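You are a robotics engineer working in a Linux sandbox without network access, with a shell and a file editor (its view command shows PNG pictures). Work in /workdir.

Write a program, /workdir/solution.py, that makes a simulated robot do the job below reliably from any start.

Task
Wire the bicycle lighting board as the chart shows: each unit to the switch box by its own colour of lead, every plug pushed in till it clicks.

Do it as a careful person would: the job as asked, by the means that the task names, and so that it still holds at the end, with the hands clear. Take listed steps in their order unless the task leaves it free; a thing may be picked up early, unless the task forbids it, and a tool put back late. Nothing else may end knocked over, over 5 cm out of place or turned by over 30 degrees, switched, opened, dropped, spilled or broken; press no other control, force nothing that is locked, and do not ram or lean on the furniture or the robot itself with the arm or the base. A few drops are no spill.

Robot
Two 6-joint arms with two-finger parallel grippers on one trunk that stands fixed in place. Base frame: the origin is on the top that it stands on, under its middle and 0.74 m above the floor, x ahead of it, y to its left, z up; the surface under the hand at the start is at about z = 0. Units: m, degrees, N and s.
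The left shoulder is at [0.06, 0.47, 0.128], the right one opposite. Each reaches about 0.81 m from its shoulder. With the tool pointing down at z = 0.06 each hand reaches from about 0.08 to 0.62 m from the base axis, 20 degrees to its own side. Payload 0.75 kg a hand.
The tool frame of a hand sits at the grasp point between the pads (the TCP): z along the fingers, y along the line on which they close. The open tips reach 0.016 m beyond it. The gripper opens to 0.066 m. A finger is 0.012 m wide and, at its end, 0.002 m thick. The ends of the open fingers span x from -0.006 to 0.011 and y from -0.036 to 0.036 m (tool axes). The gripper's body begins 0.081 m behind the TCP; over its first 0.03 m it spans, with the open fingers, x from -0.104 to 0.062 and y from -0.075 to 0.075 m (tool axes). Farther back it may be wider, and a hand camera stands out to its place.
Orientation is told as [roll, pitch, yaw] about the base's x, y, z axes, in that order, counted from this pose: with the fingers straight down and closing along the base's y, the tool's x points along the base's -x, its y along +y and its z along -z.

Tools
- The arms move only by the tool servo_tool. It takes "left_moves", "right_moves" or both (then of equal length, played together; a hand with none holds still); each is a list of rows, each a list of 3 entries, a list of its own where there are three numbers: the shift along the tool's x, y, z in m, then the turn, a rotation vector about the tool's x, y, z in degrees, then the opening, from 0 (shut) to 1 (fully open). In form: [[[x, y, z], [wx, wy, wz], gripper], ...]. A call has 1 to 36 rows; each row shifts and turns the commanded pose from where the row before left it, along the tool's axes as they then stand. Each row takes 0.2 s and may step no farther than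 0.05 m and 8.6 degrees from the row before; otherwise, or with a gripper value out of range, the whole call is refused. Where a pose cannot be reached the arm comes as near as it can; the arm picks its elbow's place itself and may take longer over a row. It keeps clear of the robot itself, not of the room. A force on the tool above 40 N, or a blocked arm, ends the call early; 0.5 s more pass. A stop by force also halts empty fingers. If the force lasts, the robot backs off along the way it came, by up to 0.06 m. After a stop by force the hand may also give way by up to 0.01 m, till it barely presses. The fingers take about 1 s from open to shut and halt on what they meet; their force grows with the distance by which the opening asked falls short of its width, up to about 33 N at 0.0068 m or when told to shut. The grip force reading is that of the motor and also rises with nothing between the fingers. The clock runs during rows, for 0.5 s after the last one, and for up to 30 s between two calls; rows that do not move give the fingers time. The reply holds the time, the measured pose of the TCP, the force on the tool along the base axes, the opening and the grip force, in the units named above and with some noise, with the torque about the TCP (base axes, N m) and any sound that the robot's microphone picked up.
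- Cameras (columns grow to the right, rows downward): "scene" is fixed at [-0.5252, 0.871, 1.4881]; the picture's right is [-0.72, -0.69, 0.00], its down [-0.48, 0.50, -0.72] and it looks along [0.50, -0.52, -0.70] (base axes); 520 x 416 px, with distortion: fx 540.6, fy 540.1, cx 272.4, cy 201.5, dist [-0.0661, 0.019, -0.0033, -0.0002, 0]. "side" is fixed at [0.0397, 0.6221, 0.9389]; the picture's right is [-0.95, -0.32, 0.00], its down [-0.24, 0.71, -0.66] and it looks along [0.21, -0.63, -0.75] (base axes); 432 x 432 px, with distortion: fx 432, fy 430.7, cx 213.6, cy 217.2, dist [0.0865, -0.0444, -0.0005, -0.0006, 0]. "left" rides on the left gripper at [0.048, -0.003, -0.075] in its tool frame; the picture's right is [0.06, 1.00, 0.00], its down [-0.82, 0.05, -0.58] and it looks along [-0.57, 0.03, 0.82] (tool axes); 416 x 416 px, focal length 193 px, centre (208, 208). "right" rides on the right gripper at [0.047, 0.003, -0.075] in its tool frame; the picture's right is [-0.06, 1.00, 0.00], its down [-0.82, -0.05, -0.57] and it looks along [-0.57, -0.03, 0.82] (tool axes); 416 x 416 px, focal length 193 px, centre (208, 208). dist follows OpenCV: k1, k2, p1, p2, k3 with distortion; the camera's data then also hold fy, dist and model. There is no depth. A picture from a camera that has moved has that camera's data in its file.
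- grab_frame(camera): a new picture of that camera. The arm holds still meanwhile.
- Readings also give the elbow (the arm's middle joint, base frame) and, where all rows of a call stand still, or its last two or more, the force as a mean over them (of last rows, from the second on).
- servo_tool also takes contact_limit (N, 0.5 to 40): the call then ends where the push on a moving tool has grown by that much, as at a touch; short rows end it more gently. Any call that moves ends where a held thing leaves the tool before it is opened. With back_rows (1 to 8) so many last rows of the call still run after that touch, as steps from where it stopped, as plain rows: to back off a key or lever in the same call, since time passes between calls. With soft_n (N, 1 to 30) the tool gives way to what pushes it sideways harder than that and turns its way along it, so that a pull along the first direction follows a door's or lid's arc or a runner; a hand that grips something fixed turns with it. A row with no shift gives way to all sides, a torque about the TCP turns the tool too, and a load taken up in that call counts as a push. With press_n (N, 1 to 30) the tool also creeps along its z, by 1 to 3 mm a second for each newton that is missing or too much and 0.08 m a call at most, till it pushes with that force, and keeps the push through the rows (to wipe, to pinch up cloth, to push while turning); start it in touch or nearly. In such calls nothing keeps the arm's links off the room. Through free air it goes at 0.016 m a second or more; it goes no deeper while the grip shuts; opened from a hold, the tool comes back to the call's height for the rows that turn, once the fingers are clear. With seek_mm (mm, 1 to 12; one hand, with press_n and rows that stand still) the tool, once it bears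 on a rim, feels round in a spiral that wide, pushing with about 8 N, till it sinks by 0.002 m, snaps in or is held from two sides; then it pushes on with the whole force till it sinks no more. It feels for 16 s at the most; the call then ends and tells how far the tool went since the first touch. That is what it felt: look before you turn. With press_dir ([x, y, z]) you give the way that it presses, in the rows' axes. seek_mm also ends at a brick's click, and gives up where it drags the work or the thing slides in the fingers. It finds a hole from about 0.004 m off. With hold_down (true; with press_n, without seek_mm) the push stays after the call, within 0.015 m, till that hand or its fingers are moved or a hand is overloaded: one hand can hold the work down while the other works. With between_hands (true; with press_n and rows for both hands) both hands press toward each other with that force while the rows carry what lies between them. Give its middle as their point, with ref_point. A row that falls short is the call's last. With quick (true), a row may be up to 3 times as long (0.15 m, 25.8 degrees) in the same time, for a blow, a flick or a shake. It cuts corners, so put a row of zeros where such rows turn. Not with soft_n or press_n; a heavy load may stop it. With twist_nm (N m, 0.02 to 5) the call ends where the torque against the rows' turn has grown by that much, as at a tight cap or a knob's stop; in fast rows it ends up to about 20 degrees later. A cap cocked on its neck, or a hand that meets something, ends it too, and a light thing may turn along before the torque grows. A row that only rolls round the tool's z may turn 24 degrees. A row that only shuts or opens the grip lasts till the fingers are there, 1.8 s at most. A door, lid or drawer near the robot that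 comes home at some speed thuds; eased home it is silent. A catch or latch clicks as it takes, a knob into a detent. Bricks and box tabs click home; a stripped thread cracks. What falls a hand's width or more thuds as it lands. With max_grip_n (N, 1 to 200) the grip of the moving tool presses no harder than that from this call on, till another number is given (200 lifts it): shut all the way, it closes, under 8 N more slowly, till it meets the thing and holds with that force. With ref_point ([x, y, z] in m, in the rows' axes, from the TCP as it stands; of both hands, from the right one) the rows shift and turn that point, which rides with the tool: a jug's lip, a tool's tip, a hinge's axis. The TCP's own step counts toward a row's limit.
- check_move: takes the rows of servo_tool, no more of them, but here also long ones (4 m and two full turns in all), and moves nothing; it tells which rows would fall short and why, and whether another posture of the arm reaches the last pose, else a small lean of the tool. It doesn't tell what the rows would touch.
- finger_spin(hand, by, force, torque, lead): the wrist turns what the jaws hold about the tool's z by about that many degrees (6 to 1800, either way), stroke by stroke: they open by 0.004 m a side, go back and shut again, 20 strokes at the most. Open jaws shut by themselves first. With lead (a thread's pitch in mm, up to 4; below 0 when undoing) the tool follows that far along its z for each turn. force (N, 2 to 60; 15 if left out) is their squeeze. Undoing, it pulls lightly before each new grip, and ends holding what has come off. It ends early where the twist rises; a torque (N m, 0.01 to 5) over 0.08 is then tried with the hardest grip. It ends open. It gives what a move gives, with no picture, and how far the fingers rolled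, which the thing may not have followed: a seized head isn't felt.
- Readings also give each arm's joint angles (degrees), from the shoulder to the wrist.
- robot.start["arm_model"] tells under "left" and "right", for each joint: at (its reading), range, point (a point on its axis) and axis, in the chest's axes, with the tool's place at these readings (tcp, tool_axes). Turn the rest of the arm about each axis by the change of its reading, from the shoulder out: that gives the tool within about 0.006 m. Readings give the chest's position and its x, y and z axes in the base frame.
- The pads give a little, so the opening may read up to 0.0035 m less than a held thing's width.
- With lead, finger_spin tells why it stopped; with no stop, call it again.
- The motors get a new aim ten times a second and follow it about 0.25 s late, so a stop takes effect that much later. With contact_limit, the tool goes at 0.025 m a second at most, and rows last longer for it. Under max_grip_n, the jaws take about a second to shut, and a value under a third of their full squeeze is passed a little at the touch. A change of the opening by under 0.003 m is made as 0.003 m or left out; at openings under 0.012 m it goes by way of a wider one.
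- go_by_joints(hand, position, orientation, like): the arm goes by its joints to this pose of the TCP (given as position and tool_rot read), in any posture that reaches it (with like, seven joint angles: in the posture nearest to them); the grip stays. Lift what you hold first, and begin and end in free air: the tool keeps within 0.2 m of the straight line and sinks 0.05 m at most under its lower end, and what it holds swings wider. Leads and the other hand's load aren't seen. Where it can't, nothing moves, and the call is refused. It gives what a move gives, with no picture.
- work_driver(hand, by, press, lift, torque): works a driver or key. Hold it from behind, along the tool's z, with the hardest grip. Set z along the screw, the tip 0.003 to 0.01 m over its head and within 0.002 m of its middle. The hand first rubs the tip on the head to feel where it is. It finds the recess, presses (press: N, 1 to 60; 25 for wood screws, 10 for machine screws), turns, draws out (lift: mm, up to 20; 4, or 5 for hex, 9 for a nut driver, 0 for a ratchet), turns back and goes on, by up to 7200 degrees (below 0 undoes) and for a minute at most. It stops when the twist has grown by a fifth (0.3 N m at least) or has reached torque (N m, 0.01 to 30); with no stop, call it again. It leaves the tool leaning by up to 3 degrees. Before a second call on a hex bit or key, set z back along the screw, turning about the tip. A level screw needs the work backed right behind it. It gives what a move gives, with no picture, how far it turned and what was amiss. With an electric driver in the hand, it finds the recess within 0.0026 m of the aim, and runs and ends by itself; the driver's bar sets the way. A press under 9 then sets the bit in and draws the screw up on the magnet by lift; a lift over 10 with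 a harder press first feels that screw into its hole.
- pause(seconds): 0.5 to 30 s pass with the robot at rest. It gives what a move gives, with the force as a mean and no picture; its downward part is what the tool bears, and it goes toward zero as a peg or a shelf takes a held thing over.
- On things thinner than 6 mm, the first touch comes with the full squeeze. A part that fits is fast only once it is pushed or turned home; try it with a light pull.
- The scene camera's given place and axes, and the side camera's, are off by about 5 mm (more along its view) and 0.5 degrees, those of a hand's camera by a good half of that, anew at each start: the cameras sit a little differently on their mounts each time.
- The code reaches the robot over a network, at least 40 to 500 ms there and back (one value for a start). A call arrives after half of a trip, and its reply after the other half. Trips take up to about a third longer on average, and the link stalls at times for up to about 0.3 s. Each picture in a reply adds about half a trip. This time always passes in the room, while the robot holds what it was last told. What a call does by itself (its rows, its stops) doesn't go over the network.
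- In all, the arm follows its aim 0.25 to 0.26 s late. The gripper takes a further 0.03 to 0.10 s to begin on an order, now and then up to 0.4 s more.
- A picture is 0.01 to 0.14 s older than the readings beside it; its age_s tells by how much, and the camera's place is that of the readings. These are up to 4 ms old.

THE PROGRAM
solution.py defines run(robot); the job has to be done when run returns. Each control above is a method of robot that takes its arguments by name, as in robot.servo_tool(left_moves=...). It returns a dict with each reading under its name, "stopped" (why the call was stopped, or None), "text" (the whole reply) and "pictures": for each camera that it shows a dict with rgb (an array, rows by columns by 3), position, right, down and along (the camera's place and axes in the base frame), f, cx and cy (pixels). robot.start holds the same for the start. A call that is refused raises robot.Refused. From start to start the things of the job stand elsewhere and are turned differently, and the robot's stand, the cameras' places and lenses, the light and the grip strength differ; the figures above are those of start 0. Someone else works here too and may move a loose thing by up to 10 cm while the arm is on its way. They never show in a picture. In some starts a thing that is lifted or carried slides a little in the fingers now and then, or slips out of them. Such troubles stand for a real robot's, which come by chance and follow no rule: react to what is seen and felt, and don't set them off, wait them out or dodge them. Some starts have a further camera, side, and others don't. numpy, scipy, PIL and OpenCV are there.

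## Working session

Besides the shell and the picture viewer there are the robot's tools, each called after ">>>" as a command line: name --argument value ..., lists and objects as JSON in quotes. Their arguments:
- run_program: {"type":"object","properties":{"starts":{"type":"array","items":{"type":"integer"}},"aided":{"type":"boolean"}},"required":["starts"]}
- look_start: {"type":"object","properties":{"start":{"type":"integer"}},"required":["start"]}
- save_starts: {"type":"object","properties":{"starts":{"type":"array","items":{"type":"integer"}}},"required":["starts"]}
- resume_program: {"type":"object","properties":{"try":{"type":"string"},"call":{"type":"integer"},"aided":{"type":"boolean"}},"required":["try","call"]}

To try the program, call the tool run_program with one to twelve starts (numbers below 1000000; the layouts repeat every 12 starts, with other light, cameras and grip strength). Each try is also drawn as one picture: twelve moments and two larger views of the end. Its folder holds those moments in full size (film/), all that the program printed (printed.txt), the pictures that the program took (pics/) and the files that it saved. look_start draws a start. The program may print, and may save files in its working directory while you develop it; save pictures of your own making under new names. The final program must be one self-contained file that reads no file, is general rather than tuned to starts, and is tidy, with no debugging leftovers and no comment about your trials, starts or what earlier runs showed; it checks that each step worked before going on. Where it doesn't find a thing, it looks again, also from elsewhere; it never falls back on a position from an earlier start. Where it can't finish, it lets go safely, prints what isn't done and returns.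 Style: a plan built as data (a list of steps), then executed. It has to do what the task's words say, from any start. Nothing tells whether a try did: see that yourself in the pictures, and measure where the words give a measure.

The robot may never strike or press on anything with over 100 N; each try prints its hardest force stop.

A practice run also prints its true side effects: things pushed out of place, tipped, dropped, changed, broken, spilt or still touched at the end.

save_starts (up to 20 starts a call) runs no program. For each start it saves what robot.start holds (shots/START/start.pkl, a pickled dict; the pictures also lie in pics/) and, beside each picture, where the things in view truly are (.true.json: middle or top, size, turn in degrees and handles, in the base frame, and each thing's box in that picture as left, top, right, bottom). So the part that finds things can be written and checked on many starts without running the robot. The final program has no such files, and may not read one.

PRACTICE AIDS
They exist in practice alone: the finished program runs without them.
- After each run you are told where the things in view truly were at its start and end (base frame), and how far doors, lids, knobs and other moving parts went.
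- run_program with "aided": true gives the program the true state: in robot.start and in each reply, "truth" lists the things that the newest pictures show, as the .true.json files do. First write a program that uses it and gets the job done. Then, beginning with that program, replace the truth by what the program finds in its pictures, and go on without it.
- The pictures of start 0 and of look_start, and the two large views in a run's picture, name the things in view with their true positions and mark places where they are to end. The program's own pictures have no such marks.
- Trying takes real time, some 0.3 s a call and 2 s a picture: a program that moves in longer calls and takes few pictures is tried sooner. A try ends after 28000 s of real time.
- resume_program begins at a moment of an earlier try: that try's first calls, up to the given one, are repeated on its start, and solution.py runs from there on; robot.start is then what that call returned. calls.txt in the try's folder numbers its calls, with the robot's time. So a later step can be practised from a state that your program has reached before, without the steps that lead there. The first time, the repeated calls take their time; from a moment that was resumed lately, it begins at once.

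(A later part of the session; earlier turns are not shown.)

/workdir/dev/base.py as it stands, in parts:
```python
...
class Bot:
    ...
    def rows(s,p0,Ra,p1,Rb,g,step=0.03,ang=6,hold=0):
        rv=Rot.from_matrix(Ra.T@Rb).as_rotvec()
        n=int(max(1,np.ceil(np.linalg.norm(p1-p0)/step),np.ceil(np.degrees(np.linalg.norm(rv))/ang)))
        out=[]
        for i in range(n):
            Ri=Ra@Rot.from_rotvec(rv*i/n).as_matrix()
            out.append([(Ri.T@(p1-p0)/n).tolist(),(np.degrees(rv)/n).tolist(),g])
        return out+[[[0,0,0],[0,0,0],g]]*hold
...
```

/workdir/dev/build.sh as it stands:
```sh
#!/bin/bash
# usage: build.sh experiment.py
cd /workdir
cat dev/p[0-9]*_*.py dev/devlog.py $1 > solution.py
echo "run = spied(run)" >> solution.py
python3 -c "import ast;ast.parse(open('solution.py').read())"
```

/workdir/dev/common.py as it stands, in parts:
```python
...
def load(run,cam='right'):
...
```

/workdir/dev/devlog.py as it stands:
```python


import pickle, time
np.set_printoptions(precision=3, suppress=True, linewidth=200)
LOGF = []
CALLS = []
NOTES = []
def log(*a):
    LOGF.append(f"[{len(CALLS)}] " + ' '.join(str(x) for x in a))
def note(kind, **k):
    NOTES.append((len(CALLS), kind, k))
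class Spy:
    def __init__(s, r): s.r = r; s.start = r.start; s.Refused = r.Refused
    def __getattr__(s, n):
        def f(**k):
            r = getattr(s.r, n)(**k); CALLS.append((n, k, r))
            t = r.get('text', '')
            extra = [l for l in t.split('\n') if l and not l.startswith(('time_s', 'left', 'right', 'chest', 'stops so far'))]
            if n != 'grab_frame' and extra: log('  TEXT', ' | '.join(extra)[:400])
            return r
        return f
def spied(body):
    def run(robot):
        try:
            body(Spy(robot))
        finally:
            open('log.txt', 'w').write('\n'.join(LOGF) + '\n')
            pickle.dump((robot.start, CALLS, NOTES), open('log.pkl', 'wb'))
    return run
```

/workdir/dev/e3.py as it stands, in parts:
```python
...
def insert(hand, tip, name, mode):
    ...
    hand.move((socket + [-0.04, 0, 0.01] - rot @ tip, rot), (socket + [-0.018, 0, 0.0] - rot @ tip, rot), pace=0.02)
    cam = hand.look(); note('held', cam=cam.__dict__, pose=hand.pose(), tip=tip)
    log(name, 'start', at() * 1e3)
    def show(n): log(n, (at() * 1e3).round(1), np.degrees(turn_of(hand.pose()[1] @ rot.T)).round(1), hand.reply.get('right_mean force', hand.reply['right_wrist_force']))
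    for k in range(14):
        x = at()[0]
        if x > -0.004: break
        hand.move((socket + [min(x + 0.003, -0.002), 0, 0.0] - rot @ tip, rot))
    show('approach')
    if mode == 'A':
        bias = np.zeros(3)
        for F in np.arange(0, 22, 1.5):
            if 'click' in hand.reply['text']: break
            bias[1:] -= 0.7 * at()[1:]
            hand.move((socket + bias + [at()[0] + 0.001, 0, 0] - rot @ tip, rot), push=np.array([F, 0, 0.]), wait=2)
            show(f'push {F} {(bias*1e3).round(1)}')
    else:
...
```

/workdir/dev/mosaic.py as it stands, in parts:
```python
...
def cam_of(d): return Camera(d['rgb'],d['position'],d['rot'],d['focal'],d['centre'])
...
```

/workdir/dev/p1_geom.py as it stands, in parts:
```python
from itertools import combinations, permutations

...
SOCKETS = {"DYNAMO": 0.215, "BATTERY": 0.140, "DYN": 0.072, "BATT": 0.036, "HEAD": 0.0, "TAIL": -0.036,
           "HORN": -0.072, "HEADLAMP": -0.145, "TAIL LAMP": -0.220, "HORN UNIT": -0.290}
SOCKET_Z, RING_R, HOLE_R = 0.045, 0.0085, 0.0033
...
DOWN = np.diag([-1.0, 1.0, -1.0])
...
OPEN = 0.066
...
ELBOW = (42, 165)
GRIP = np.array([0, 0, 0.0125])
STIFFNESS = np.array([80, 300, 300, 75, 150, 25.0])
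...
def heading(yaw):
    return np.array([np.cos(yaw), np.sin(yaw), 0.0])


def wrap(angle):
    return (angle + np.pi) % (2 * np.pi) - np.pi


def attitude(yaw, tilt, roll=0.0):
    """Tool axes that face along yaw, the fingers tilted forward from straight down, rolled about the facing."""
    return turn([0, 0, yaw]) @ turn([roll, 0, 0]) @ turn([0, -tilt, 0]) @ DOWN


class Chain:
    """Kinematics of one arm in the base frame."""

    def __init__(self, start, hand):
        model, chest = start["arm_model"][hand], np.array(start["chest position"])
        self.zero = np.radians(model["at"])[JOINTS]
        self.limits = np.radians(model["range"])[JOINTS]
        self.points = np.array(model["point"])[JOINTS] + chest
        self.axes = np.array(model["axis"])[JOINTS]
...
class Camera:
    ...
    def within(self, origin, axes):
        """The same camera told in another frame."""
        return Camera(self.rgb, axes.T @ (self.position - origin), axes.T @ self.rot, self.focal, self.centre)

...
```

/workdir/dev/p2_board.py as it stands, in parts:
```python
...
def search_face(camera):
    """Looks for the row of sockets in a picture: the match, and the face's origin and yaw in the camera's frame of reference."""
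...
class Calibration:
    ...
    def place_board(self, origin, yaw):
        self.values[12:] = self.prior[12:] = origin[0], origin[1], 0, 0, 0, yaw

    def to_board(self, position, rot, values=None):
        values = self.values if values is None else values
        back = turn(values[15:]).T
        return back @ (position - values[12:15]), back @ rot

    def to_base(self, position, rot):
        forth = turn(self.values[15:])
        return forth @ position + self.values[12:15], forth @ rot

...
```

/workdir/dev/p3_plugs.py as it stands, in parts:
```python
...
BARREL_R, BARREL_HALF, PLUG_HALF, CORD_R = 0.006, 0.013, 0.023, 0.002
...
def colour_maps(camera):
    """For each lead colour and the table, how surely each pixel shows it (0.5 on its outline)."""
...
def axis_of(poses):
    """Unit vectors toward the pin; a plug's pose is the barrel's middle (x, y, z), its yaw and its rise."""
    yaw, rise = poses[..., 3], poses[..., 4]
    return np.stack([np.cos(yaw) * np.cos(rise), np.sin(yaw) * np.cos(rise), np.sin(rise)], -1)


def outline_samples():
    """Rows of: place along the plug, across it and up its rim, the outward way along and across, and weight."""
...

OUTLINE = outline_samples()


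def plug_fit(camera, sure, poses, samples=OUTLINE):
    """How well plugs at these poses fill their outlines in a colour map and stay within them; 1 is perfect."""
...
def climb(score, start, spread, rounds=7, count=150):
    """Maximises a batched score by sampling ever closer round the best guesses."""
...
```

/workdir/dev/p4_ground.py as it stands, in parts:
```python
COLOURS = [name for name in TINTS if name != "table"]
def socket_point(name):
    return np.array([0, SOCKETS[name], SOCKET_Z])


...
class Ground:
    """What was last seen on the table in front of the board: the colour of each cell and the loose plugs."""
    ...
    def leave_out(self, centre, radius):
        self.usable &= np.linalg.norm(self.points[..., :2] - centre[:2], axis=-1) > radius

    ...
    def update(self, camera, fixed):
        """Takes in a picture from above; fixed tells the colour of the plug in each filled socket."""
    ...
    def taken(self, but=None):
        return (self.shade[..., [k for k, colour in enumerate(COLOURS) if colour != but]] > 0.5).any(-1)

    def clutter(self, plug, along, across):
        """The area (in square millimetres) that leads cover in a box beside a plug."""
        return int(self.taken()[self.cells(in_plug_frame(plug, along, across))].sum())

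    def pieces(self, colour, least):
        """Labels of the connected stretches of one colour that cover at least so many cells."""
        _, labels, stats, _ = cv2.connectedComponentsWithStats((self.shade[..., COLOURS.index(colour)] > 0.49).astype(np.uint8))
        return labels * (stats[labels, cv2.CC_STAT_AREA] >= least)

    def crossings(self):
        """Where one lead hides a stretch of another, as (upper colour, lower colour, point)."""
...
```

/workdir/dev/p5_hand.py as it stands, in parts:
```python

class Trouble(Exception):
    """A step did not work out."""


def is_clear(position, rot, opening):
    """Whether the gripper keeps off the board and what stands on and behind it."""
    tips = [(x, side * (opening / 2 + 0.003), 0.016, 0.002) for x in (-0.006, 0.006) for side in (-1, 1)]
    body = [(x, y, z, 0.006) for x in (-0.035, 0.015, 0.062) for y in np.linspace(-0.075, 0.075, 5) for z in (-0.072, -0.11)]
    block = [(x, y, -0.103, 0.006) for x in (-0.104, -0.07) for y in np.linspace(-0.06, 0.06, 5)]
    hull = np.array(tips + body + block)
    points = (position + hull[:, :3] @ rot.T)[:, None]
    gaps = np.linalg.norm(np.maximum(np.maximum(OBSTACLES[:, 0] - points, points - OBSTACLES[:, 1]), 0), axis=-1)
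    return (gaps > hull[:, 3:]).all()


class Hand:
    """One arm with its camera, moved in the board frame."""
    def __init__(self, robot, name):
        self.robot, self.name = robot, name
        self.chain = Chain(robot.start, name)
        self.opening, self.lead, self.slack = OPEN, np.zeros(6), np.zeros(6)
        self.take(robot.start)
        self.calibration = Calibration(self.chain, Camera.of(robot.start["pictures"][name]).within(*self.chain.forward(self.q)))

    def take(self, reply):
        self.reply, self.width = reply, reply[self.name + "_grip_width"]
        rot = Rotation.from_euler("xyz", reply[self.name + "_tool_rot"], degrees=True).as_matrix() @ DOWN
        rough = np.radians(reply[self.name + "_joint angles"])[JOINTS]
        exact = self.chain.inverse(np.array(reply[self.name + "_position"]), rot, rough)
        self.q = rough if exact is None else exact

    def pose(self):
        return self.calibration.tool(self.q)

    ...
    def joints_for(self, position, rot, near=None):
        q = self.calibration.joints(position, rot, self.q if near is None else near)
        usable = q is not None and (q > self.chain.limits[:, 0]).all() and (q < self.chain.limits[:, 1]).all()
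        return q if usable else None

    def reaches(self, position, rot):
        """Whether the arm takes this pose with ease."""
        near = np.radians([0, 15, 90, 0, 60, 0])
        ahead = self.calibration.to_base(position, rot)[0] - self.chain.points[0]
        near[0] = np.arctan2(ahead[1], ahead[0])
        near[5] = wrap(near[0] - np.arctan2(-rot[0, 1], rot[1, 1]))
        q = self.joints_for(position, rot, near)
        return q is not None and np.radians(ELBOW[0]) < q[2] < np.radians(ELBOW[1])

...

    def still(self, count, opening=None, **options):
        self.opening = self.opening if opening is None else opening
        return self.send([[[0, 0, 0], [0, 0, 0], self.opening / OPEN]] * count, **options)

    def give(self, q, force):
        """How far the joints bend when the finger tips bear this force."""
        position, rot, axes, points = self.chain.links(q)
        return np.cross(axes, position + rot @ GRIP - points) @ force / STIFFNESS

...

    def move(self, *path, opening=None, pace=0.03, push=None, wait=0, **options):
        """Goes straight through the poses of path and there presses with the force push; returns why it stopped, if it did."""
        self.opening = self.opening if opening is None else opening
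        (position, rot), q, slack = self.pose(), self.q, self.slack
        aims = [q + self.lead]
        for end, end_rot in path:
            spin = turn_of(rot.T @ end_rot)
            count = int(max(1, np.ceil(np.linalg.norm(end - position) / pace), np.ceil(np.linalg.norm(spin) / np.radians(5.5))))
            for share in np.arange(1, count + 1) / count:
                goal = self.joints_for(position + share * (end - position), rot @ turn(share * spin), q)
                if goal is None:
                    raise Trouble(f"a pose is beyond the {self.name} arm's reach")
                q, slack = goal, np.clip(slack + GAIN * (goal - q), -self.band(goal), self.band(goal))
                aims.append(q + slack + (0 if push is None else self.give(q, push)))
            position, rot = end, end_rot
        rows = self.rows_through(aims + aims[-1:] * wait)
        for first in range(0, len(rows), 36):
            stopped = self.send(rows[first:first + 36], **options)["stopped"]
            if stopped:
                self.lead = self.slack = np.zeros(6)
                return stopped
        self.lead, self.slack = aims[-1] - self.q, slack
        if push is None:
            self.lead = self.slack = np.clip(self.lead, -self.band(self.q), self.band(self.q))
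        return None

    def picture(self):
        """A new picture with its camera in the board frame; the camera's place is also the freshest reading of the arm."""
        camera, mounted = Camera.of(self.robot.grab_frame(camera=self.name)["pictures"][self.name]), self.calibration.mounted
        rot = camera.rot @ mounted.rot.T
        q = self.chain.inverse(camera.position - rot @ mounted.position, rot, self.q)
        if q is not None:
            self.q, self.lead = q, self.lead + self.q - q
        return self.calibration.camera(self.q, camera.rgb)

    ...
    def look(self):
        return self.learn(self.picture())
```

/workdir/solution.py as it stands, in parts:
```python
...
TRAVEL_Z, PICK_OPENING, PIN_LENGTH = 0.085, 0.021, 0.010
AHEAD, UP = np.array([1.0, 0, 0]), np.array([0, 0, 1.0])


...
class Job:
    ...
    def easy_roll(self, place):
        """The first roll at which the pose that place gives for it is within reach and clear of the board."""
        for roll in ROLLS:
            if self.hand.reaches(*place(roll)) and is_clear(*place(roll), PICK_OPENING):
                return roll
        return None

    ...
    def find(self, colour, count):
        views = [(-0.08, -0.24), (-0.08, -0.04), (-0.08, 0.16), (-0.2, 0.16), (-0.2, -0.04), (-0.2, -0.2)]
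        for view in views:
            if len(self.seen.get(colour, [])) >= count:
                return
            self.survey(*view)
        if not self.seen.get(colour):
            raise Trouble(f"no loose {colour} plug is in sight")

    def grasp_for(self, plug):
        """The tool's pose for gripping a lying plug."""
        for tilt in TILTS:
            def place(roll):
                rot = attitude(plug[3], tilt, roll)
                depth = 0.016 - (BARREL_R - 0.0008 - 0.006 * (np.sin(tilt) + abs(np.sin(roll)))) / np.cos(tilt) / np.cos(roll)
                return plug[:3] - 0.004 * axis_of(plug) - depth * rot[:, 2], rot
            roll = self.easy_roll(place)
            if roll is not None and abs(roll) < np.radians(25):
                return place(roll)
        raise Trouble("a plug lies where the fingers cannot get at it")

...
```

```bash
cd /workdir; python3 - <<'EOF'
s=open('dev/p1_geom.py').read()
s=s.replace('from itertools import combinations, permutations','from collections import Counter\nfrom itertools import combinations, permutations')
s=s.replace('''class Chain:''','''def angles_of(rot):
    """The yaw, tilt and roll for which attitude gives these tool axes."""
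    return np.array([np.arctan2(-rot[0, 1], rot[1, 1]), np.arctan2(-rot[2, 0], -rot[2, 2]), np.arcsin(rot[2, 1])])


class Chain:''')
s=s.replace('''GRIP = np.array''','''AHEAD, UP = np.array([1.0, 0, 0]), np.array([0, 0, 1.0])
GRIP = np.array''')
open('dev/p1_geom.py','w').write(s)

s=open('dev/p5_hand.py').read()
s=s.replace('''        self.take(robot.start)
''','''        self.heard = set()
        self.take(robot.start)
''')
s=s.replace('''        self.reply, self.width = reply, reply[self.name + "_grip_width"]
''','''        self.width, self.force = reply[self.name + "_grip_width"], np.array(reply[self.name + "_wrist_force"])
        sounds = " ".join(line for line in reply["text"].splitlines() if line.startswith("heard"))
        self.heard |= {sound for sound in ("snap", "click", "pop") if sound in sounds}
''')
a=s.index('    def reaches('); b=s.index('    def still(')
s=s[:a]+'''    def azimuth(self, position):
        ahead = self.calibration.to_base(position, DOWN)[0] - self.chain.points[0]
        return np.arctan2(ahead[1], ahead[0])

    def wrist_yaw(self, position, yaw):
        """The same yaw counted within the half turn that the wrist has to either side."""
        return self.azimuth(position) + wrap(yaw - self.azimuth(position))

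    def reaches(self, position, rot):
        """Whether the arm takes this pose with ease."""
        near = np.radians([0, 15, 90, 0, 60, 0])
        near[0] = self.azimuth(position)
        near[5] = wrap(near[0] - angles_of(rot)[0])
        q = self.joints_for(position, rot, near)
        return q is not None and ELBOW[0] < np.degrees(q[2]) < ELBOW[1] and np.degrees(q[4]) > 8 and abs(np.degrees(q[5])) < 168

    def send(self, rows):
        reply = self.robot.servo_tool(**{self.name + "_moves": rows})
        self.take(reply)
        return reply["stopped"]

    def grip(self, opening):
        self.opening = opening
        self.send([[[0, 0, 0], [0, 0, 0], opening / OPEN]])

'''+s[s.index('    def give('):]
s=s.replace("push=None, wait=0, **options):","push=None, wait=0):").replace('self.send(rows[first:first + 36], **options)["stopped"]','self.send(rows[first:first + 36])')
s=s.replace('''    def picture(self):''','''    def go(self, *path, **options):
        """A move through free air, which has to arrive."""
        stopped = self.move(*path, **options)
        if stopped or np.linalg.norm(self.pose()[0] - path[-1][0]) > 0.025:
            raise Trouble(stopped or "the hand fell short of its goal")

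    def travel(self, position, rot, height=TRAVEL_Z, **options):
        """Goes up to height, across, and down to the given pose, swinging wide of the board if need be."""
        here, now = self.pose()
        start, end = np.r_[here, angles_of(now)], np.r_[position, angles_of(rot)]
        start[3] = self.q[0] - self.q[5] + wrap(start[3] - self.q[0] + self.q[5])
        end[3] = self.wrist_yaw(position, end[3])
        for back in (0, -0.12, -0.16):
            above = [np.r_[min(pose[0], back), pose[1], max(pose[2], height), pose[3:]] for pose in (start, end)]
            stops, path = [start, *above, end], []
            for one, other in zip(stops, stops[1:]):
                count = int(np.ceil(max(np.linalg.norm(other[:3] - one[:3]) / 0.028, abs(other[3:] - one[3:]).max() / 0.085)))
                path += [(pose[:3], attitude(*pose[3:])) for pose in np.linspace(one, other, count + 1)[1:]]
            if all(is_clear(*pose, PICK_OPENING, 0.002) for pose in path):
                break
        self.go(*path, wait=2, **options)

    def lower(self, position, rot):
        """Sinks to the given pose in ever smaller steps, stopping where the fingers meet the table."""
        self.go((position + 0.008 * UP, rot), pace=0.012, wait=1)
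        resting = self.force[2]
        for height in (0.005, 0.003, 0.0015, 0.0):
            if self.move((position + height * UP, rot), wait=1) or self.force[2] > resting + 6:
                break

    def picture(self):''')
s=s.replace('''def is_clear(position, rot, opening):''','''def is_clear(position, rot, opening, margin=0.006):''')
s=s.replace("(x, y, z, 0.006) for","(x, y, z, margin) for").replace("(x, y, -0.103, 0.006)","(x, y, -0.103, margin)")
s=s.replace('''

class Trouble''','''

TRAVEL_Z, PICK_OPENING = 0.085, 0.021


class Trouble''',1)
open('dev/p5_hand.py','w').write(s)

s=open('dev/p4_ground.py').read()
s=s.replace('''    def pieces(self''','''    def room(self, but=None):
        """How far each cell is from the nearest lead or from the robot's feet."""
        free = (self.usable & ~self.taken(but)).astype(np.uint8)
        return cv2.distanceTransform(free, cv2.DIST_L2, 5) * self.CELL

    def pieces(self''')
s+='''

def seat_gap(camera, sure, name):
    """How far the plug in a socket stands off the face, and how well a plug fits the picture there."""
    gaps, sides = (grid.ravel() for grid in np.meshgrid(np.arange(-0.004, 0.0111, 0.0005), np.arange(-0.003, 0.0031, 0.0005)))
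    poses = np.c_[socket_point(name) + np.outer(-BARREL_HALF - gaps, AHEAD) + np.outer(sides, [0, 1, 0]), np.zeros((len(gaps), 2))]
    scores = plug_fit(camera, sure, poses, REAR_OUTLINE)
    return gaps[scores.argmax()], scores.max()
'''
open('dev/p4_ground.py','w').write(s)

s=open('dev/p3_plugs.py').read()
s=s.replace('''OUTLINE = outline_samples()
''','''OUTLINE = outline_samples()
REAR_OUTLINE = OUTLINE[OUTLINE[:, 0] < 0]
REAR_OUTLINE[REAR_OUTLINE[:, 3] < 0, 5] = 2.5
''')
open('dev/p3_plugs.py','w').write(s)
EOF
cat > dev/p6_job.py <<'EOF'


TILTS, ROLLS = np.radians([20, 27, 35, 42]), np.radians([0, 10, -10, 20, -20, 30, -30])
PIN_LENGTH, CORD_LENGTH = 0.010, 0.37
PARK_X, VIEW_HEIGHT = -0.24, 0.27
VIEWS = [(-0.095, -0.2), (-0.095, 0.1), (-0.2, 0.1), (-0.305, 0.12), (-0.305, -0.07), (-0.2, -0.18)]
PUSHES = (1, 3, 5, 7, 9, 11, 13, 15, 17, 19, 22, 25, 28)
AIM_SHIFTS = np.array([[0, 0, 0], [0, 0, -0.0025], [0, 0, 0.0025]])
WIRING = {"black": ("DYNAMO", "DYN"), "red": ("BATTERY", "BATT"), "yellow": ("HEADLAMP", "HEAD"),
          "blue": ("TAIL LAMP", "TAIL"), "white": ("HORN UNIT", "HORN")}


def pose_of(x, y, z, yaw=0, tilt=0, roll=0):
    return np.array([x, y, z], float), attitude(*np.radians([yaw, tilt, roll]))


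def grip_pose(plug, tilt, roll, behind=0.004):
    """The tool's pose with the finger tips round a level plug, so far behind its barrel's middle."""
    rot = attitude(plug[3], tilt, roll)
    below = BARREL_R - 0.0008 - 0.006 * (np.sin(tilt) + abs(np.sin(roll)))
    return plug[:3] - behind * heading(plug[3]) - (0.016 - below / np.cos(tilt) / np.cos(roll)) * rot[:, 2], rot


def hover_pose(position, rot):
    return position - 0.05 * rot[:, 2] + 0.022 * heading(angles_of(rot)[0]), rot


def loop_covers(sockets, plug):
    """Whether a lead between two sockets would come to lie on or round this plug."""
    low, high = sorted(SOCKETS[name] for name in sockets)
    radius = (high - low) / 2
    straight = 2 * PLUG_HALF - PIN_LENGTH + (CORD_LENGTH - np.pi * radius) / 2
    return any(np.hypot(min(x + straight, 0), y - low - radius) < radius + margin
               for (x, y, _), margin in ((plug[:3], 0.03), (plug[:3] + PLUG_HALF * axis_of(plug), 0.015)))


def in_the_way(colour, sockets, plugs, pins):
    """The loose plugs, as (colour, plug) and uppermost first, that must go before this lead can be wired."""
    movers, visited = [], {colour}

    def uncover(lower):
        for upper in [upper for upper, under in pins if under == lower and upper not in visited]:
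            visited.add(upper)
            uncover(upper)
            movers.extend((upper, plug) for plug in plugs[upper] if plug[0] > PARK_X + 0.025)

    uncover(colour)
    for other in plugs:
        covered = [(other, plug) for plug in plugs[other] if loop_covers(sockets, plug)]
        if covered and other not in visited:
            visited.add(other)
            uncover(other)
            movers += covered
    return movers


def effort(order, wiring, plugs, pins):
    """How much setting aside it takes to wire the leads in this order."""
    plugs, total = dict(plugs), 0.0
    for colour in order:
        for other, plug in in_the_way(colour, wiring[colour], plugs, pins):
            parked = np.array([PARK_X, max(plug[1], -0.15), BARREL_R, 0, 0])
            total += 0.15 + abs(plug[0] - parked[0]) + 4 * abs(plug[1] - parked[1])
            plugs[other] = [parked if each is plug else each for each in plugs[other]]
            pins = [pin for pin in pins if pin[0] != other]
        plugs[colour], pins = [], [pin for pin in pins if colour not in pin]
    return total


class Hold:
    """How a plug sits in the fingers: its barrel's middle and its pin's tip in the tool frame, and the tilt at which it is level."""

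    def __init__(self, colour, plug, position, rot):
        axis = rot.T @ heading(plug[3])
        self.colour, self.tilt = colour, np.arctan2(axis[2], -axis[0])
        self.centre = rot.T @ (plug[:3] - position) * [1, 0, 1]
        self.level = attitude(0, self.tilt)
        self.tip = self.centre + PLUG_HALF * self.level[0]


class Job:
    def __init__(self, robot):
        self.hand, self.ground = Hand(robot, "right"), Ground()
        self.wiring, self.filled, self.home, self.tried = WIRING, {}, set(), {}
        self.hold, self.count, self.finger_y = None, Counter(), []

    def find_board(self):
        hand = self.hand
        hand.move(pose_of(0.30, -0.18, 0.2, 0, 25), wait=2)
        score, origin, yaw = search_face(hand.picture())
        log('face', score, origin, yaw)
        hand.calibration.place_board(origin, yaw)
        hand.look()
        for view in [(-0.12, -0.03, 0.13, 0, 25), (-0.12, -0.2, 0.11, 20, 20, 10), (-0.12, -0.06, 0.06, 0, 35), (-0.12, 0.09, 0.09, -15, 15, 12),
                     (-0.10, 0.02, 0.06, 20, 15, -10), (-0.07, -0.02, 0.045, 0, 15), (-0.11, -0.24, 0.06, -20, 12, -10)]:
            hand.move(pose_of(*view), wait=2)
            hand.look()
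        for foot, radius in ((hand.chain.points[0], 0.125), (np.zeros(3), 0.055)):
            self.ground.leave_out(hand.calibration.to_board(foot, DOWN)[0], radius)

    def easy_roll(self, place, rolls=ROLLS):
        """The first roll at which the pose that place gives for it is within reach and clear of the board."""
        return next((roll for roll in rolls if is_clear(*place(roll), PICK_OPENING) and self.hand.reaches(*place(roll))), None)

    def look_down(self, x, y):
        """Looks at the table from above x, y, or from as near there as the arm gets, and notes what lies on it."""
        for share in np.linspace(0, 1, 11):
            eye = (1 - share) * np.array([x, y, VIEW_HEIGHT]) + share * np.array([-0.18, -0.03, VIEW_HEIGHT])

            def place(roll):
                rot = attitude(0, np.radians(5), roll)
                return eye - rot @ self.hand.calibration.mounted.position, rot

            roll = self.easy_roll(place, ROLLS[:5])
            if roll is not None:
                self.hand.travel(*place(roll), opening=OPEN)
                break
        camera = self.hand.look()
        self.ground.update(camera, self.filled)
        note('down', cam=camera.__dict__, filled=dict(self.filled))
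        return camera

    def survey(self):
        for view in VIEWS:
            self.look_down(*view)
        log('SURVEY', {c: [(*(p[:2] * 1e3).round().astype(int).tolist(), round(np.degrees(p[3]))) for p in v] for c, v in self.ground.plugs.items() if v}, self.pins())
        note('survey')

    def free_sockets(self, colour):
        return [name for name in self.wiring[colour] if name not in self.filled]

    def loose(self):
        return {colour: plugs if self.free_sockets(colour) else [] for colour, plugs in self.ground.plugs.items()}

    def pins(self):
        """Pairs of leads (upper, lower) where the upper lies across the lower near one of its plugs."""
        plugs = self.loose()
        return sorted({(upper, lower) for upper, lower, point in self.ground.crossings()
                       if any(np.linalg.norm(plug[:2] - point) < 0.11 for plug in plugs[lower])})

    def sight(self, colour, plug):
        """Looks down on a plug and returns where it lies now."""
        self.look_down(plug[0] - 0.03, plug[1])
        near = [each for each in self.ground.plugs[colour] if np.linalg.norm(each[:2] - plug[:2]) < 0.05]
        if not near:
            raise Trouble(f"a {colour} plug is no longer where it was")
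        return min(near, key=lambda each: np.linalg.norm(each[:2] - plug[:2]))

    def is_crowded(self, plug):
        """Whether a cord passes where the fingers have to go."""
        sides = [self.ground.clutter(plug, (-0.016, 0.014), across) for across in ((0.009, 0.015), (-0.014, -0.008))]
        log('crowd', sides)
        return max(sides) > 18

    def is_backward(self, plug):
        """Whether the wrist could not turn this plug to the board by the short way."""
        return wrap(plug[3]) < self.hand.azimuth(plug[:3]) - np.radians(150)

    def grasp_for(self, plug):
        for tilt in TILTS:
            for roll in ROLLS[:5]:
                poses = grip_pose(plug, tilt, roll), hover_pose(*grip_pose(plug, tilt, roll))
                if all(is_clear(*pose, PICK_OPENING) and self.hand.reaches(*pose) for pose in poses):
                    return poses[0]
        raise Trouble("a plug lies where the fingers cannot get at it")

    def way_in(self, plug, position, rot):
        """Where beside a crowded plug the fingers come down, so as to push cords off rather than straddle them."""
        side = heading(plug[3] + np.pi / 2)
        offsets = [offset for offset in (0.025, -0.025, 0.035, -0.035) if is_clear(position + offset * side, rot, PICK_OPENING)
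                   and self.hand.reaches(position + offset * side, rot)]
        return side * min(offsets, default=0, key=lambda offset: self.ground.clutter(plug, (-0.03, 0.008), (offset - 0.014, offset + 0.014)))

    def pick(self, colour, plug, reverse=False):
        """Grips a lying plug, if need be from its pin's side, and lifts it a little."""
        hand, flip, crowded = self.hand, np.array([0, 0, 0, np.pi * reverse, 0]), self.is_crowded(plug)
        hand.travel(*hover_pose(*self.grasp_for(plug + flip)), opening=0.04)
        camera = hand.look()
        sure = colour_maps(camera)[colour]
        seen, score = climb(lambda poses: plug_fit(camera, sure, poses), plug, [0.003, 0.003, 0, 0.08, 0])
        log('hover', colour, (plug[:2] * 1e3).round(), round(np.degrees(plug[3])), ((seen - plug)[:2] * 1e3).round(1), round(np.degrees(seen[3] - plug[3])), round(score, 2))
        note('hover', cam=camera.__dict__, plug=plug, seen=seen, colour=colour)
        if score < 0.25:
            raise Trouble(f"a {colour} plug is no longer where it was")
        plug = seen + flip
        position, rot = self.grasp_for(plug)
        position = position - rot[:, 1] * (np.median(self.finger_y) if self.finger_y else 0)
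        aside = self.way_in(plug, position, rot) if crowded else np.zeros(3)
        hand.go((position + aside + 0.045 * UP, rot), (position + aside + 0.014 * UP, rot), opening=PICK_OPENING, pace=0.015, wait=1)
        hand.go((position + 0.014 * UP, rot), pace=0.008, wait=1)
        hand.lower(position, rot)
        log('down', ((hand.pose()[0] - position) * 1e3).round(1), hand.force, 'aside', (aside * 1e3).round(), np.degrees(angles_of(rot)).round())
        note('around', cam=hand.picture().__dict__)
        hand.grip(0.0)
        position, rot = hand.pose()
        self.hold = Hold(colour, plug, position, rot)
        log('grip', hand.width, (self.hold.centre * 1e3).round(1), np.degrees(self.hold.tilt).round(1))
        self.ground.plugs[colour] = [each for each in self.ground.plugs[colour] if np.linalg.norm(each[:2] - plug[:2]) > 0.012]
        hand.go((position + 0.02 * UP, rot), pace=0.01, wait=1)
        if hand.width < 0.006:
            raise Trouble(f"the fingers missed a {colour} plug")

    def free_spot(self, colour, near, yaw, nearest_x, but=None):
        """A place close to near, behind nearest_x, with room for a plug and the fingers."""
        points, room = self.ground.points[5::10, 5::10], self.ground.room(but)[5::10, 5::10]
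        for twin in self.ground.plugs[colour]:
            room = np.minimum(room, np.linalg.norm(points - twin[:3], axis=-1) - 0.02)
        cost = np.linalg.norm(points[..., :2] - near[:2], axis=-1) + 6 * np.maximum(0.028 - room, 0)
        for name in set(self.wiring[colour]) & set(self.filled):
            cost += 6 * np.maximum(np.linalg.norm(points - socket_point(name), axis=-1) - 0.3, 0)
        allowed = (points[..., 0] < nearest_x + 0.005) & (points[..., 0] > -0.29) & (points[..., 1] < 0.25) & (points[..., 1] > -0.33)
        for point in points[allowed][np.argsort(cost[allowed])[:300]]:
            spot = np.r_[point[:2], BARREL_R, yaw, 0]
            roll = self.easy_roll(lambda roll: grip_pose(spot, self.hold.tilt, roll), ROLLS[:3])
            if roll is not None:
                return spot, roll
        raise Trouble("there is no place to lay a plug down")

    def put_down(self, near, yaw, nearest_x=-0.08, but=None):
        """Lays the held plug on a free spot and lets go of it; returns the spot."""
        hand, hold = self.hand, self.hold
        spot, roll = self.free_spot(hold.colour, near, yaw, nearest_x, but)
        rot = attitude(yaw, hold.tilt, roll)
        position = spot[:3] + 0.003 * UP - rot @ hold.centre
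        log('put down', hold.colour, (spot[:2] * 1e3).round(), round(np.degrees(yaw)))
        hand.travel(position + 0.025 * UP, rot, height=max(0.055, hand.pose()[0][2]))
        hand.lower(position, rot)
        self.let_go()
        self.ground.plugs[hold.colour].append(spot)
        return spot

    def let_go(self):
        hand, self.hold = self.hand, None
        hand.grip(max(PICK_OPENING, hand.opening))
        position, rot = hand.pose()
        hand.move((position - 0.04 * rot[:, 2], rot), pace=0.012)

    def shift(self, colour, plug, nearest_x=-0.08, but=None):
        """Moves a plug to a free spot and turns it some way toward the board."""
        reverse = self.is_backward(plug)
        self.pick(colour, plug, reverse)
        yaw = wrap(plug[3])
        yaw -= np.clip(yaw, *np.radians([-90, 90] if reverse else [-30, 30]))
        return self.put_down(plug, yaw + np.pi * reverse, nearest_x, but)

    def clear_way(self, colour):
        """Moves the plugs of other leads back that this lead would cover or drag along."""
        for _ in range(3):
            movers = in_the_way(colour, self.wiring[colour], self.loose(), self.pins())
            movers = [(other, plug) for other, plug in movers if self.count["aside", other] < 6]
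            if not movers:
                return
            for other, plug in movers:
                self.count["aside", other] += 1
                self.shift(other, self.sight(other, plug), PARK_X, other)
            self.survey()

    def measure(self):
        """Looks at the held plug; returns how far it sits ahead of and beside its expected place, and its rise."""
        camera, hold = self.hand.picture(), self.hold
        position, rot = self.hand.pose()
        sure, local = colour_maps(camera)[hold.colour], camera.within(position, rot @ hold.level.T)
        start = np.r_[hold.level @ hold.centre, 0, 0]
        fit, score = climb(lambda poses: plug_fit(local, sure, poses), start, [0.002, 0.0015, 0, 0, 0.05], rounds=9)
        note('held', cam=camera.__dict__, pose=(position, rot), hold=dict(hold.__dict__))
        log('in hand', ((fit - start)[:2] * 1e3).round(1), np.degrees(fit[4]).round(1), round(score, 2), self.hand.width)
        if not 0.009 < self.hand.width < 0.0118 or score < 0.12 or abs(fit[0] - start[0]) > 0.008 or abs(fit[4]) > np.radians(14):
            raise Trouble(f"the {hold.colour} plug does not sit well in the fingers")
        return fit[0] - start[0], fit[1]

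    def push(self, place, miss, ahead):
        """Presses the held plug into its socket ever harder till it clicks; returns how deep its pin went."""
        hand, lift = self.hand, 0.0
        hand.heard -= {"snap", "click"}
        trace = []
        for force in PUSHES:
            lift = np.clip(lift - 600 * miss()[2], -5, 5)
            stopped = hand.move(place(miss()[0] + 0.001), push=np.array([force, 0, lift]), wait=3)
            depth = miss()[0] + ahead
            trace.append(f"{force}:{(miss() * 1e3).round(1)}{np.round(hand.force).astype(int)}")
            if stopped or hand.heard & {"snap", "click"} or (force >= 15 and depth < 0.002):
                break
        log('PUSH', bool(hand.heard & {'snap'}), round(depth * 1e3, 1), ' '.join(trace))
        position, rot = hand.pose()
        hand.move((position - 0.001 * AHEAD, rot), push=np.zeros(3), wait=1)
        return PIN_LENGTH if hand.heard & {"snap", "click"} else min(depth, 0.8 * PIN_LENGTH)

    def aim(self, name, shift=np.zeros(3)):
        """Functions for the tool's pose with the pin at a depth in a socket, and for the pin's place from its mouth."""
        hold, socket = self.hold, socket_point(name) + shift

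        def place(depth, roll):
            rot = attitude(0, hold.tilt, roll)
            return socket + depth * AHEAD - rot @ hold.tip, rot

        def miss():
            position, rot = self.hand.pose()
            return position + rot @ hold.tip - socket

        roll = self.easy_roll(lambda roll: place(PIN_LENGTH, roll))
        if roll is None:
            raise Trouble(f"the {name} socket is out of reach")
        return lambda depth: place(depth, roll), miss

    def insert(self, name):
        """Carries the held plug to a socket and pushes it in."""
        hand, hold = self.hand, self.hold
        for shift in AIM_SHIFTS:
            place, miss = self.aim(name, shift)
            position, rot = place(-0.09)
            hand.travel(position + 0.025 * UP, rot)
            if "pop" in hand.heard:
                raise Trouble("a plug was pulled out")
            ahead, hold.tip[1] = self.measure()
            self.finger_y.append(hold.tip[1])
            hand.go(place(-0.03 - ahead), place(-0.016 - ahead), pace=0.012, wait=1)
            for depth in (-0.010, -0.006, -0.003):
                hand.go(place(depth - ahead), pace=0.003, wait=1)
            log('approach', name, (miss() * 1e3).round(1))
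            depth = self.push(place, miss, ahead)
            if depth > 0.003:
                self.filled[name] = self.tried[name] = hold.colour
                self.let_go()
                return depth == PIN_LENGTH
            hand.go(place(-0.02), pace=0.006)
        raise Trouble(f"the pin did not find the {name} socket")

    def next_pair(self, colour):
        """The plug and socket to join next, chosen so that the cord is drawn away from the lead's other plug."""
        sockets = sorted(self.free_sockets(colour), key=SOCKETS.get)
        for view in VIEWS:
            if len(self.ground.plugs[colour]) < len(sockets):
                self.look_down(*view)
        plugs = sorted(self.ground.plugs[colour], key=lambda plug: plug[1])
        if not plugs:
            raise Trouble(f"no loose {colour} plug is in sight")
        side = -1 if SOCKETS[sockets[-1]] - plugs[0][1] > plugs[-1][1] - SOCKETS[sockets[0]] else 0
        return plugs[side], sockets[side]

    def plug_in(self, colour):
        plug, name = self.next_pair(colour)
        log('PLUG', colour, name)
        plug = self.sight(colour, plug)
        while self.count["shift", name] < 2 and (self.is_crowded(plug) or self.is_backward(plug)):
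            self.count["shift", name] += 1
            plug = self.sight(colour, self.shift(colour, plug))
        self.pick(colour, plug)
        self.measure()
        clicked = self.insert(name)
        self.ground.plugs[colour] = []
        if clicked:
            self.home.add(name)
        if not clicked or "pop" in self.hand.heard:
            self.check()

    def press(self, name, gap):
        """Pushes a plug that stands off the face home, with the fingers behind its barrel."""
        hand, plug = self.hand, np.r_[socket_point(name) - (BARREL_HALF + gap) * AHEAD, 0, 0]
        self.hold = Hold(self.filled[name], plug, *grip_pose(plug, TILTS[0], 0, 0.021))
        self.hold.tip[1] = np.median(self.finger_y)
        place, miss = self.aim(name)
        self.hold, (position, rot) = None, place(PIN_LENGTH - gap)
        hand.travel(position - 0.04 * rot[:, 2], rot, opening=PICK_OPENING)
        for back in (0.015, 0.005, 0.0):
            hand.go((position - back * rot[:, 2], rot), pace=0.008, wait=1)
        note('around', cam=hand.picture().__dict__)
        hand.grip(0.0)
        log('PRESS', name, gap, hand.width)
        if self.push(place, miss, 0) == PIN_LENGTH:
            self.home.add(name)
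        self.let_go()

    def inspect(self, names):
        """Looks at the plugs in these sockets; returns the gap and the fit of each."""
        seats = {}
        for name in sorted(names, key=SOCKETS.get):
            if name not in seats:
                y = min(SOCKETS[name] + 0.07, max(SOCKETS[other] for other in names))
                camera = self.look_down(-0.06, y)
                maps = colour_maps(camera)
                seats.update({other: seat_gap(camera, maps[self.tried[other]], other) for other in names if abs(SOCKETS[other] - y) < 0.08})
        log('SEATS', {n: (round(g * 1e3, 1), round(float(s), 2)) for n, (g, s) in seats.items()})
        return seats

    def check(self):
        """Makes sure that every plug put in so far is still there and right home."""
        self.hand.heard.discard("pop")
        missing = []
        for name, (gap, score) in self.inspect(self.tried).items():
            if score < 0.18:
                missing += [name] if self.filled.pop(name, None) else []
                self.home.discard(name)
                continue
            self.filled[name] = self.tried[name]
            while gap > (0.003 if name in self.home else 0.002) and self.count["press", name] < 3:
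                self.count["press", name] += 1
                self.home.discard(name)
                self.press(name, gap)
                gap, score = self.inspect([name])[name]
            if gap <= 0.002:
                self.home.add(name)
        if missing:
            raise Trouble("no plug is in " + ", ".join(missing))

    def recover(self):
        """Frees the hand after a step that went wrong."""
        hand = self.hand
        try:
            if self.hold and hand.width > 0.006:
                position, rot = hand.pose()
                self.put_down(position, angles_of(rot)[0], -0.12)
                return
        except Trouble as trouble:
            log('TROUBLE in recovery', trouble)
        self.let_go()

    def park(self):
        self.hand.travel(*pose_of(-0.15, -0.2, 0.3), opening=OPEN)

    def plan(self):
        """The steps that are left, as (action, arguments)."""
        self.survey()
        plugs, pins = self.loose(), self.pins()
        begun = [colour for colour in self.wiring if len(self.free_sockets(colour)) == 1]
        others = [colour for colour in self.wiring if len(self.free_sockets(colour)) == 2]
        order = min((begun + list(rest) for rest in permutations(others)), key=lambda order: effort(order, self.wiring, plugs, pins))
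        log('ORDER', order)
        steps = []
        for colour in order:
            steps += [(self.clear_way, colour)] + [(self.plug_in, colour)] * len(self.free_sockets(colour))
            steps += [(self.survey,)] if colour != order[-1] else []
        return steps + [(self.check,)]


def run(robot):
    job = Job(robot)
    job.find_board()
    for _ in range(20):
        try:
            if "pop" in job.hand.heard:
                job.check()
            for action, *arguments in job.plan():
                action(*arguments)
            break
        except Trouble as trouble:
            log('TROUBLE', trouble)
            job.recover()
    job.park()
    left = [name for name in SOCKETS if name not in job.home]
    if left:
        print("Not plugged in:", ", ".join(left))
EOF
echo > dev/e0.py; dev/build.sh dev/e0.py; cat > dev/t17.py <<'EOF'
from mosaic import *
for s in range(12):
    st,C,N=pickle.load(open(f'/workdir/runs/012_start{s}/log.pkl','rb'))
    g=Ground(); g.leave_out(np.array([-0.35,-0.315]),0.125)
    for n,kind,k in N:
        if kind=='survey': g.update(cam_of(k['cam']),{})
    face=0.4215+(0.05 if s in (7,9) else 0)
    plugs={c:[np.array([t['centre'][0]-face,t['centre'][1]+0.156,0.006,np.radians(t['yaw']-90),0]) for t in st['truth'] if t['name']==c+' plug'] for c in COLOURS}
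    pins=sorted({(u,l) for u,l,p in g.crossings() if any(np.linalg.norm(q[:2]-p)<0.11 for q in plugs[l])})
    order=min(permutations(COLOURS),key=lambda o:effort(o,WIRING,plugs,pins))
    out=[]; P=dict(plugs); pn=pins
    for colour in order:
        for other,plug in in_the_way(colour,WIRING[colour],P,pn):
            P[other]=[np.array([PARK_X,max(plug[1],-0.15),0.006,0,0]) if e is plug else e for e in P[other]]; pn=[p for p in pn if p[0]!=other]; out.append(f'({other[:3]} {plug[1]*1e3:.0f})')
        P[colour]=[]; pn=[p for p in pn if colour not in p]; out.append(colour.upper())
    print(s,pins,' '.join(out))
EOF
cd dev; python3 t17.py
```

```text
0 [('blue', 'black')] (whi 15) (whi -39) YELLOW BLUE BLACK RED WHITE
1 [] (blu 202) (blu 138) BLACK RED (whi -8) (whi -70) YELLOW BLUE WHITE
2 [('red', 'yellow')] (blu 217) (blu 154) BLACK RED (yel -103) (yel -165) WHITE YELLOW BLUE
3 [('red', 'yellow')] (blu 193) (blu 135) BLACK RED (yel -101) (yel -165) WHITE YELLOW BLUE
4 [] (bla 104) (bla 40) (whi 9) RED (whi -54) YELLOW BLUE BLACK WHITE
5 [] (whi 7) (whi -56) YELLOW BLUE BLACK RED WHITE
6 [('white', 'yellow')] (blu 189) BLACK RED (whi 1) (whi -63) YELLOW BLUE WHITE
7 [] (bla 92) (bla 38) RED WHITE YELLOW BLUE BLACK
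8 [] (blu 155) (blu 92) BLACK (whi 9) RED (yel -157) WHITE YELLOW BLUE
9 [('white', 'yellow')] (blu 186) BLACK (whi 17) RED (yel -99) WHITE YELLOW BLUE
10 [('blue', 'black'), ('white', 'black')] (whi -12) (whi -70) YELLOW BLUE BLACK RED WHITE
11 [] (whi -2) (whi -66) YELLOW BLUE BLACK RED WHITE
```

```bash
cd /workdir; dev/build.sh dev/e0.py; wc -l solution.py; python3 -m pyflakes solution.py 2>&1 | head; sed -n '/^def in_view/,/^def seat_gap/p;/def update/,/def taken/p' dev/p4_ground.py | head -50
```

```text
1164 solution.py
python3.13: No module named pyflakes
    def update(self, camera, fixed):
        """Takes in a picture from above; fixed tells the colour of the plug in each filled socket."""
        maps = colour_maps(camera)
        shown = in_view(camera, self.points, 2) & self.usable
        for k, colour in enumerate(COLOURS):
            self.shade[shown, k] = camera.sample(maps[colour], self.points)[shown]
            found = [plug for plug in loose_plugs(camera, maps[colour], colour, fixed)
                     if self.usable[self.cells(plug)] and in_view(camera, plug[:3], 10)]
            kept = [plug for plug in self.plugs[colour] if not in_view(camera, plug[:3], 22)
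                    and all(np.linalg.norm(plug[:2] - new[:2]) > 0.012 for new in found)]
            self.plugs[colour] = found + kept

    def taken(self, but=None):
def in_view(camera, points, margin):
    """Whether points show in the part of the picture that the fingers leave free."""
    return camera.sees(points, margin) & (camera.project(points)[..., 1] < TIP_ROW - margin)


def loose_plugs(camera, sure, colour, fixed, least=0.42):
    """The lying plugs of one colour in a picture, without those that sit in sockets."""
    seated = [camera.project(socket_point(name) - [BARREL_HALF, 0, 0]) for name in fixed if fixed[name] == colour]
    return [plug for plug, _ in lying_plugs(camera, sure, least)
            if all(np.linalg.norm(camera.project(plug[:3]) - pixel) > 12 for pixel in seated)]


def seat_gap(camera, sure, name):
```

>>> run_program --starts '[12,14,18]' --aided true

```text
start 12: the program ran to its end; ended at 1494 s after 1080 calls; force stops 0; side effects: none; picture: runs/014_start12/film.png
truly, at the start (base frame, m): blue lead middle [0.184, 0.035, 0.004]; blue plug middle [0.279, 0.079, 0.006], turned 98.0 degrees; blue plug middle [0.286, 0.015, 0.006], turned 98.0 degrees; black lead middle [0.263, 0.034, 0.003]; black plug middle [0.367, 0.021, 0.006], turned 65.0 degrees; black plug middle [0.34, -0.037, 0.006], turned 65.0 degrees; white lead middle [0.237, -0.114, 0.003]; white plug middle [0.338, -0.141, 0.006], turned 57.0 degrees; white plug middle [0.303, -0.195, 0.006], turned 57.0 degrees; yellow lead middle [0.202, -0.274, 0.003]; yellow plug middle [0.305, -0.254, 0.006], turned 83.0 degrees; yellow plug middle [0.297, -0.318, 0.006], turned 83.0 degrees; red lead middle [0.261, -0.452, 0.003]; red plug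 middle [0.359, -0.419, 0.006], turned 91.0 degrees; red plug middle [0.36, -0.483, 0.006], turned 91.0 degrees; thumb lever middle [0.246, 0.386, 0.056], turned to -0.0 degrees (shut 0.0, open 24.0)
truly, at the end (base frame, m): blue lead middle [0.329, -0.254, 0.032]; blue plug middle [0.394, -0.191, 0.047], turned 89.0 degrees; blue plug middle [0.4, -0.375, 0.045], turned 89.0 degrees; black lead middle [0.308, -0.01, 0.024]; black plug middle [0.4, 0.06, 0.045], turned 90.0 degrees; black plug middle [0.4, -0.083, 0.045], turned 90.0 degrees; white lead middle [0.32, -0.336, 0.028]; white plug middle [0.4, -0.227, 0.046], turned 91.0 degrees; white plug middle [0.399, -0.445, 0.046], turned 90.0 degrees; yellow lead middle [0.311, -0.221, 0.017]; yellow plug middle [0.4, -0.155, 0.045], turned 90.0 degrees; yellow plug middle [0.399, -0.299, 0.044], turned 89.0 degrees; red lead middle [0.323, -0.109, 0.03]; red plug middle [0.397, -0.016, 0.045], turned 92.0 degrees; red plug middle [0.399, -0.119, 0.046], turned 88.0 degrees; thumb lever middle [0.246, 0.386, 0.056], turned to -0.0 degrees (shut 0.0, open 24.0)
truly, parts that move: thumb lever turns from 0 (shut) to 24 (open) degrees: -0 at the start, -0 to -0 on the way, -0 at the end
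Not plugged in: TAIL

start 14: the program ran to its end; ended at 939 s after 597 calls; force stops 0; side effects: none; picture: runs/014_start14/film.png
truly, at the start (base frame, m): blue lead middle [0.218, 0.015, 0.003]; blue plug middle [0.311, 0.061, 0.006], turned 98.0 degrees; blue plug middle [0.32, -0.003, 0.006], turned 98.0 degrees; black lead middle [0.195, -0.099, 0.003]; black plug middle [0.287, -0.048, 0.006], turned 101.0 degrees; black plug middle [0.299, -0.111, 0.006], turned 101.0 degrees; white lead middle [0.237, -0.214, 0.003]; white plug middle [0.332, -0.17, 0.006], turned 97.0 degrees; white plug middle [0.34, -0.234, 0.006], turned 97.0 degrees; yellow lead middle [0.179, -0.318, 0.003]; yellow plug middle [0.265, -0.259, 0.006], turned 107.0 degrees; yellow plug middle [0.284, -0.321, 0.006], turned 106.0 degrees; red lead middle [0.257, -0.331, 0.004]; red plug middle [0.35, -0.283, 0.006], turned 100.0 degrees; red plug middle [0.361, -0.347, 0.006], turned 100.0 degrees; bell leaflet middle [0.572, 0.37, 0.133], turned -90.0 degrees
truly, at the end (base frame, m): blue lead middle [0.314, -0.285, 0.024]; blue plug middle [0.4, -0.191, 0.045], turned 90.0 degrees; blue plug middle [0.4, -0.375, 0.045], turned 90.0 degrees; black lead middle [0.308, -0.01, 0.025]; black plug middle [0.399, 0.06, 0.046], turned 90.0 degrees; black plug middle [0.4, -0.083, 0.045], turned 90.0 degrees; white lead middle [0.321, -0.336, 0.023]; white plug middle [0.399, -0.227, 0.045], turned 90.0 degrees; white plug middle [0.399, -0.445, 0.045], turned 90.0 degrees; yellow lead middle [0.329, -0.22, 0.032]; yellow plug middle [0.399, -0.3, 0.045], turned 90.0 degrees; yellow plug middle [0.4, -0.155, 0.045], turned 90.0 degrees; red lead middle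 [0.305, -0.067, 0.025]; red plug middle [0.399, -0.015, 0.046], turned 90.0 degrees; red plug middle [0.4, -0.119, 0.045], turned 90.0 degrees; bell leaflet middle [0.572, 0.37, 0.133], turned -90.0 degrees

start 18: the program ran to its end; ended at 938 s after 699 calls; force stops 2, the hardest at 41 N; side effects: none; picture: runs/014_start18/film.png
truly, at the start (base frame, m): blue lead middle [0.215, 0.1, 0.003]; blue plug middle [0.319, 0.093, 0.006], turned 68.0 degrees; blue plug middle [0.295, 0.033, 0.006], turned 68.0 degrees; black lead middle [0.217, -0.078, 0.003]; black plug middle [0.315, -0.043, 0.006], turned 92.0 degrees; black plug middle [0.317, -0.107, 0.006], turned 92.0 degrees; white lead middle [0.234, -0.181, 0.003]; white plug middle [0.335, -0.155, 0.006], turned 86.0 degrees; white plug middle [0.331, -0.219, 0.006], turned 86.0 degrees; yellow lead middle [0.213, -0.263, 0.003]; yellow plug middle [0.317, -0.263, 0.006], turned 72.0 degrees; yellow plug middle [0.297, -0.324, 0.006], turned 72.0 degrees; red lead middle [0.275, -0.422, 0.003]; red plug middle [0.375, -0.394, 0.006], turned 88.0 degrees; red plug middle [0.373, -0.458, 0.006], turned 88.0 degrees; bell leaflet middle [0.572, 0.37, 0.133], turned -90.0 degrees
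truly, at the end (base frame, m): blue lead middle [0.312, -0.284, 0.026]; blue plug middle [0.399, -0.191, 0.045], turned 90.0 degrees; blue plug middle [0.4, -0.375, 0.046], turned 90.0 degrees; black lead middle [0.308, -0.011, 0.025]; black plug middle [0.399, 0.06, 0.045], turned 91.0 degrees; black plug middle [0.4, -0.083, 0.045], turned 90.0 degrees; white lead middle [0.318, -0.337, 0.031]; white plug middle [0.399, -0.227, 0.045], turned 91.0 degrees; white plug middle [0.4, -0.445, 0.045], turned 90.0 degrees; yellow lead middle [0.308, -0.226, 0.024]; yellow plug middle [0.4, -0.155, 0.045], turned 91.0 degrees; yellow plug middle [0.4, -0.3, 0.046], turned 89.0 degrees; red lead middle [0.305, -0.07, 0.024]; red plug middle [0.4, -0.015, 0.045], turned 91.0 degrees; red plug middle [0.4, -0.119, 0.046], turned 91.0 degrees; bell leaflet middle [0.572, 0.37, 0.133], turned -90.0 degrees
```

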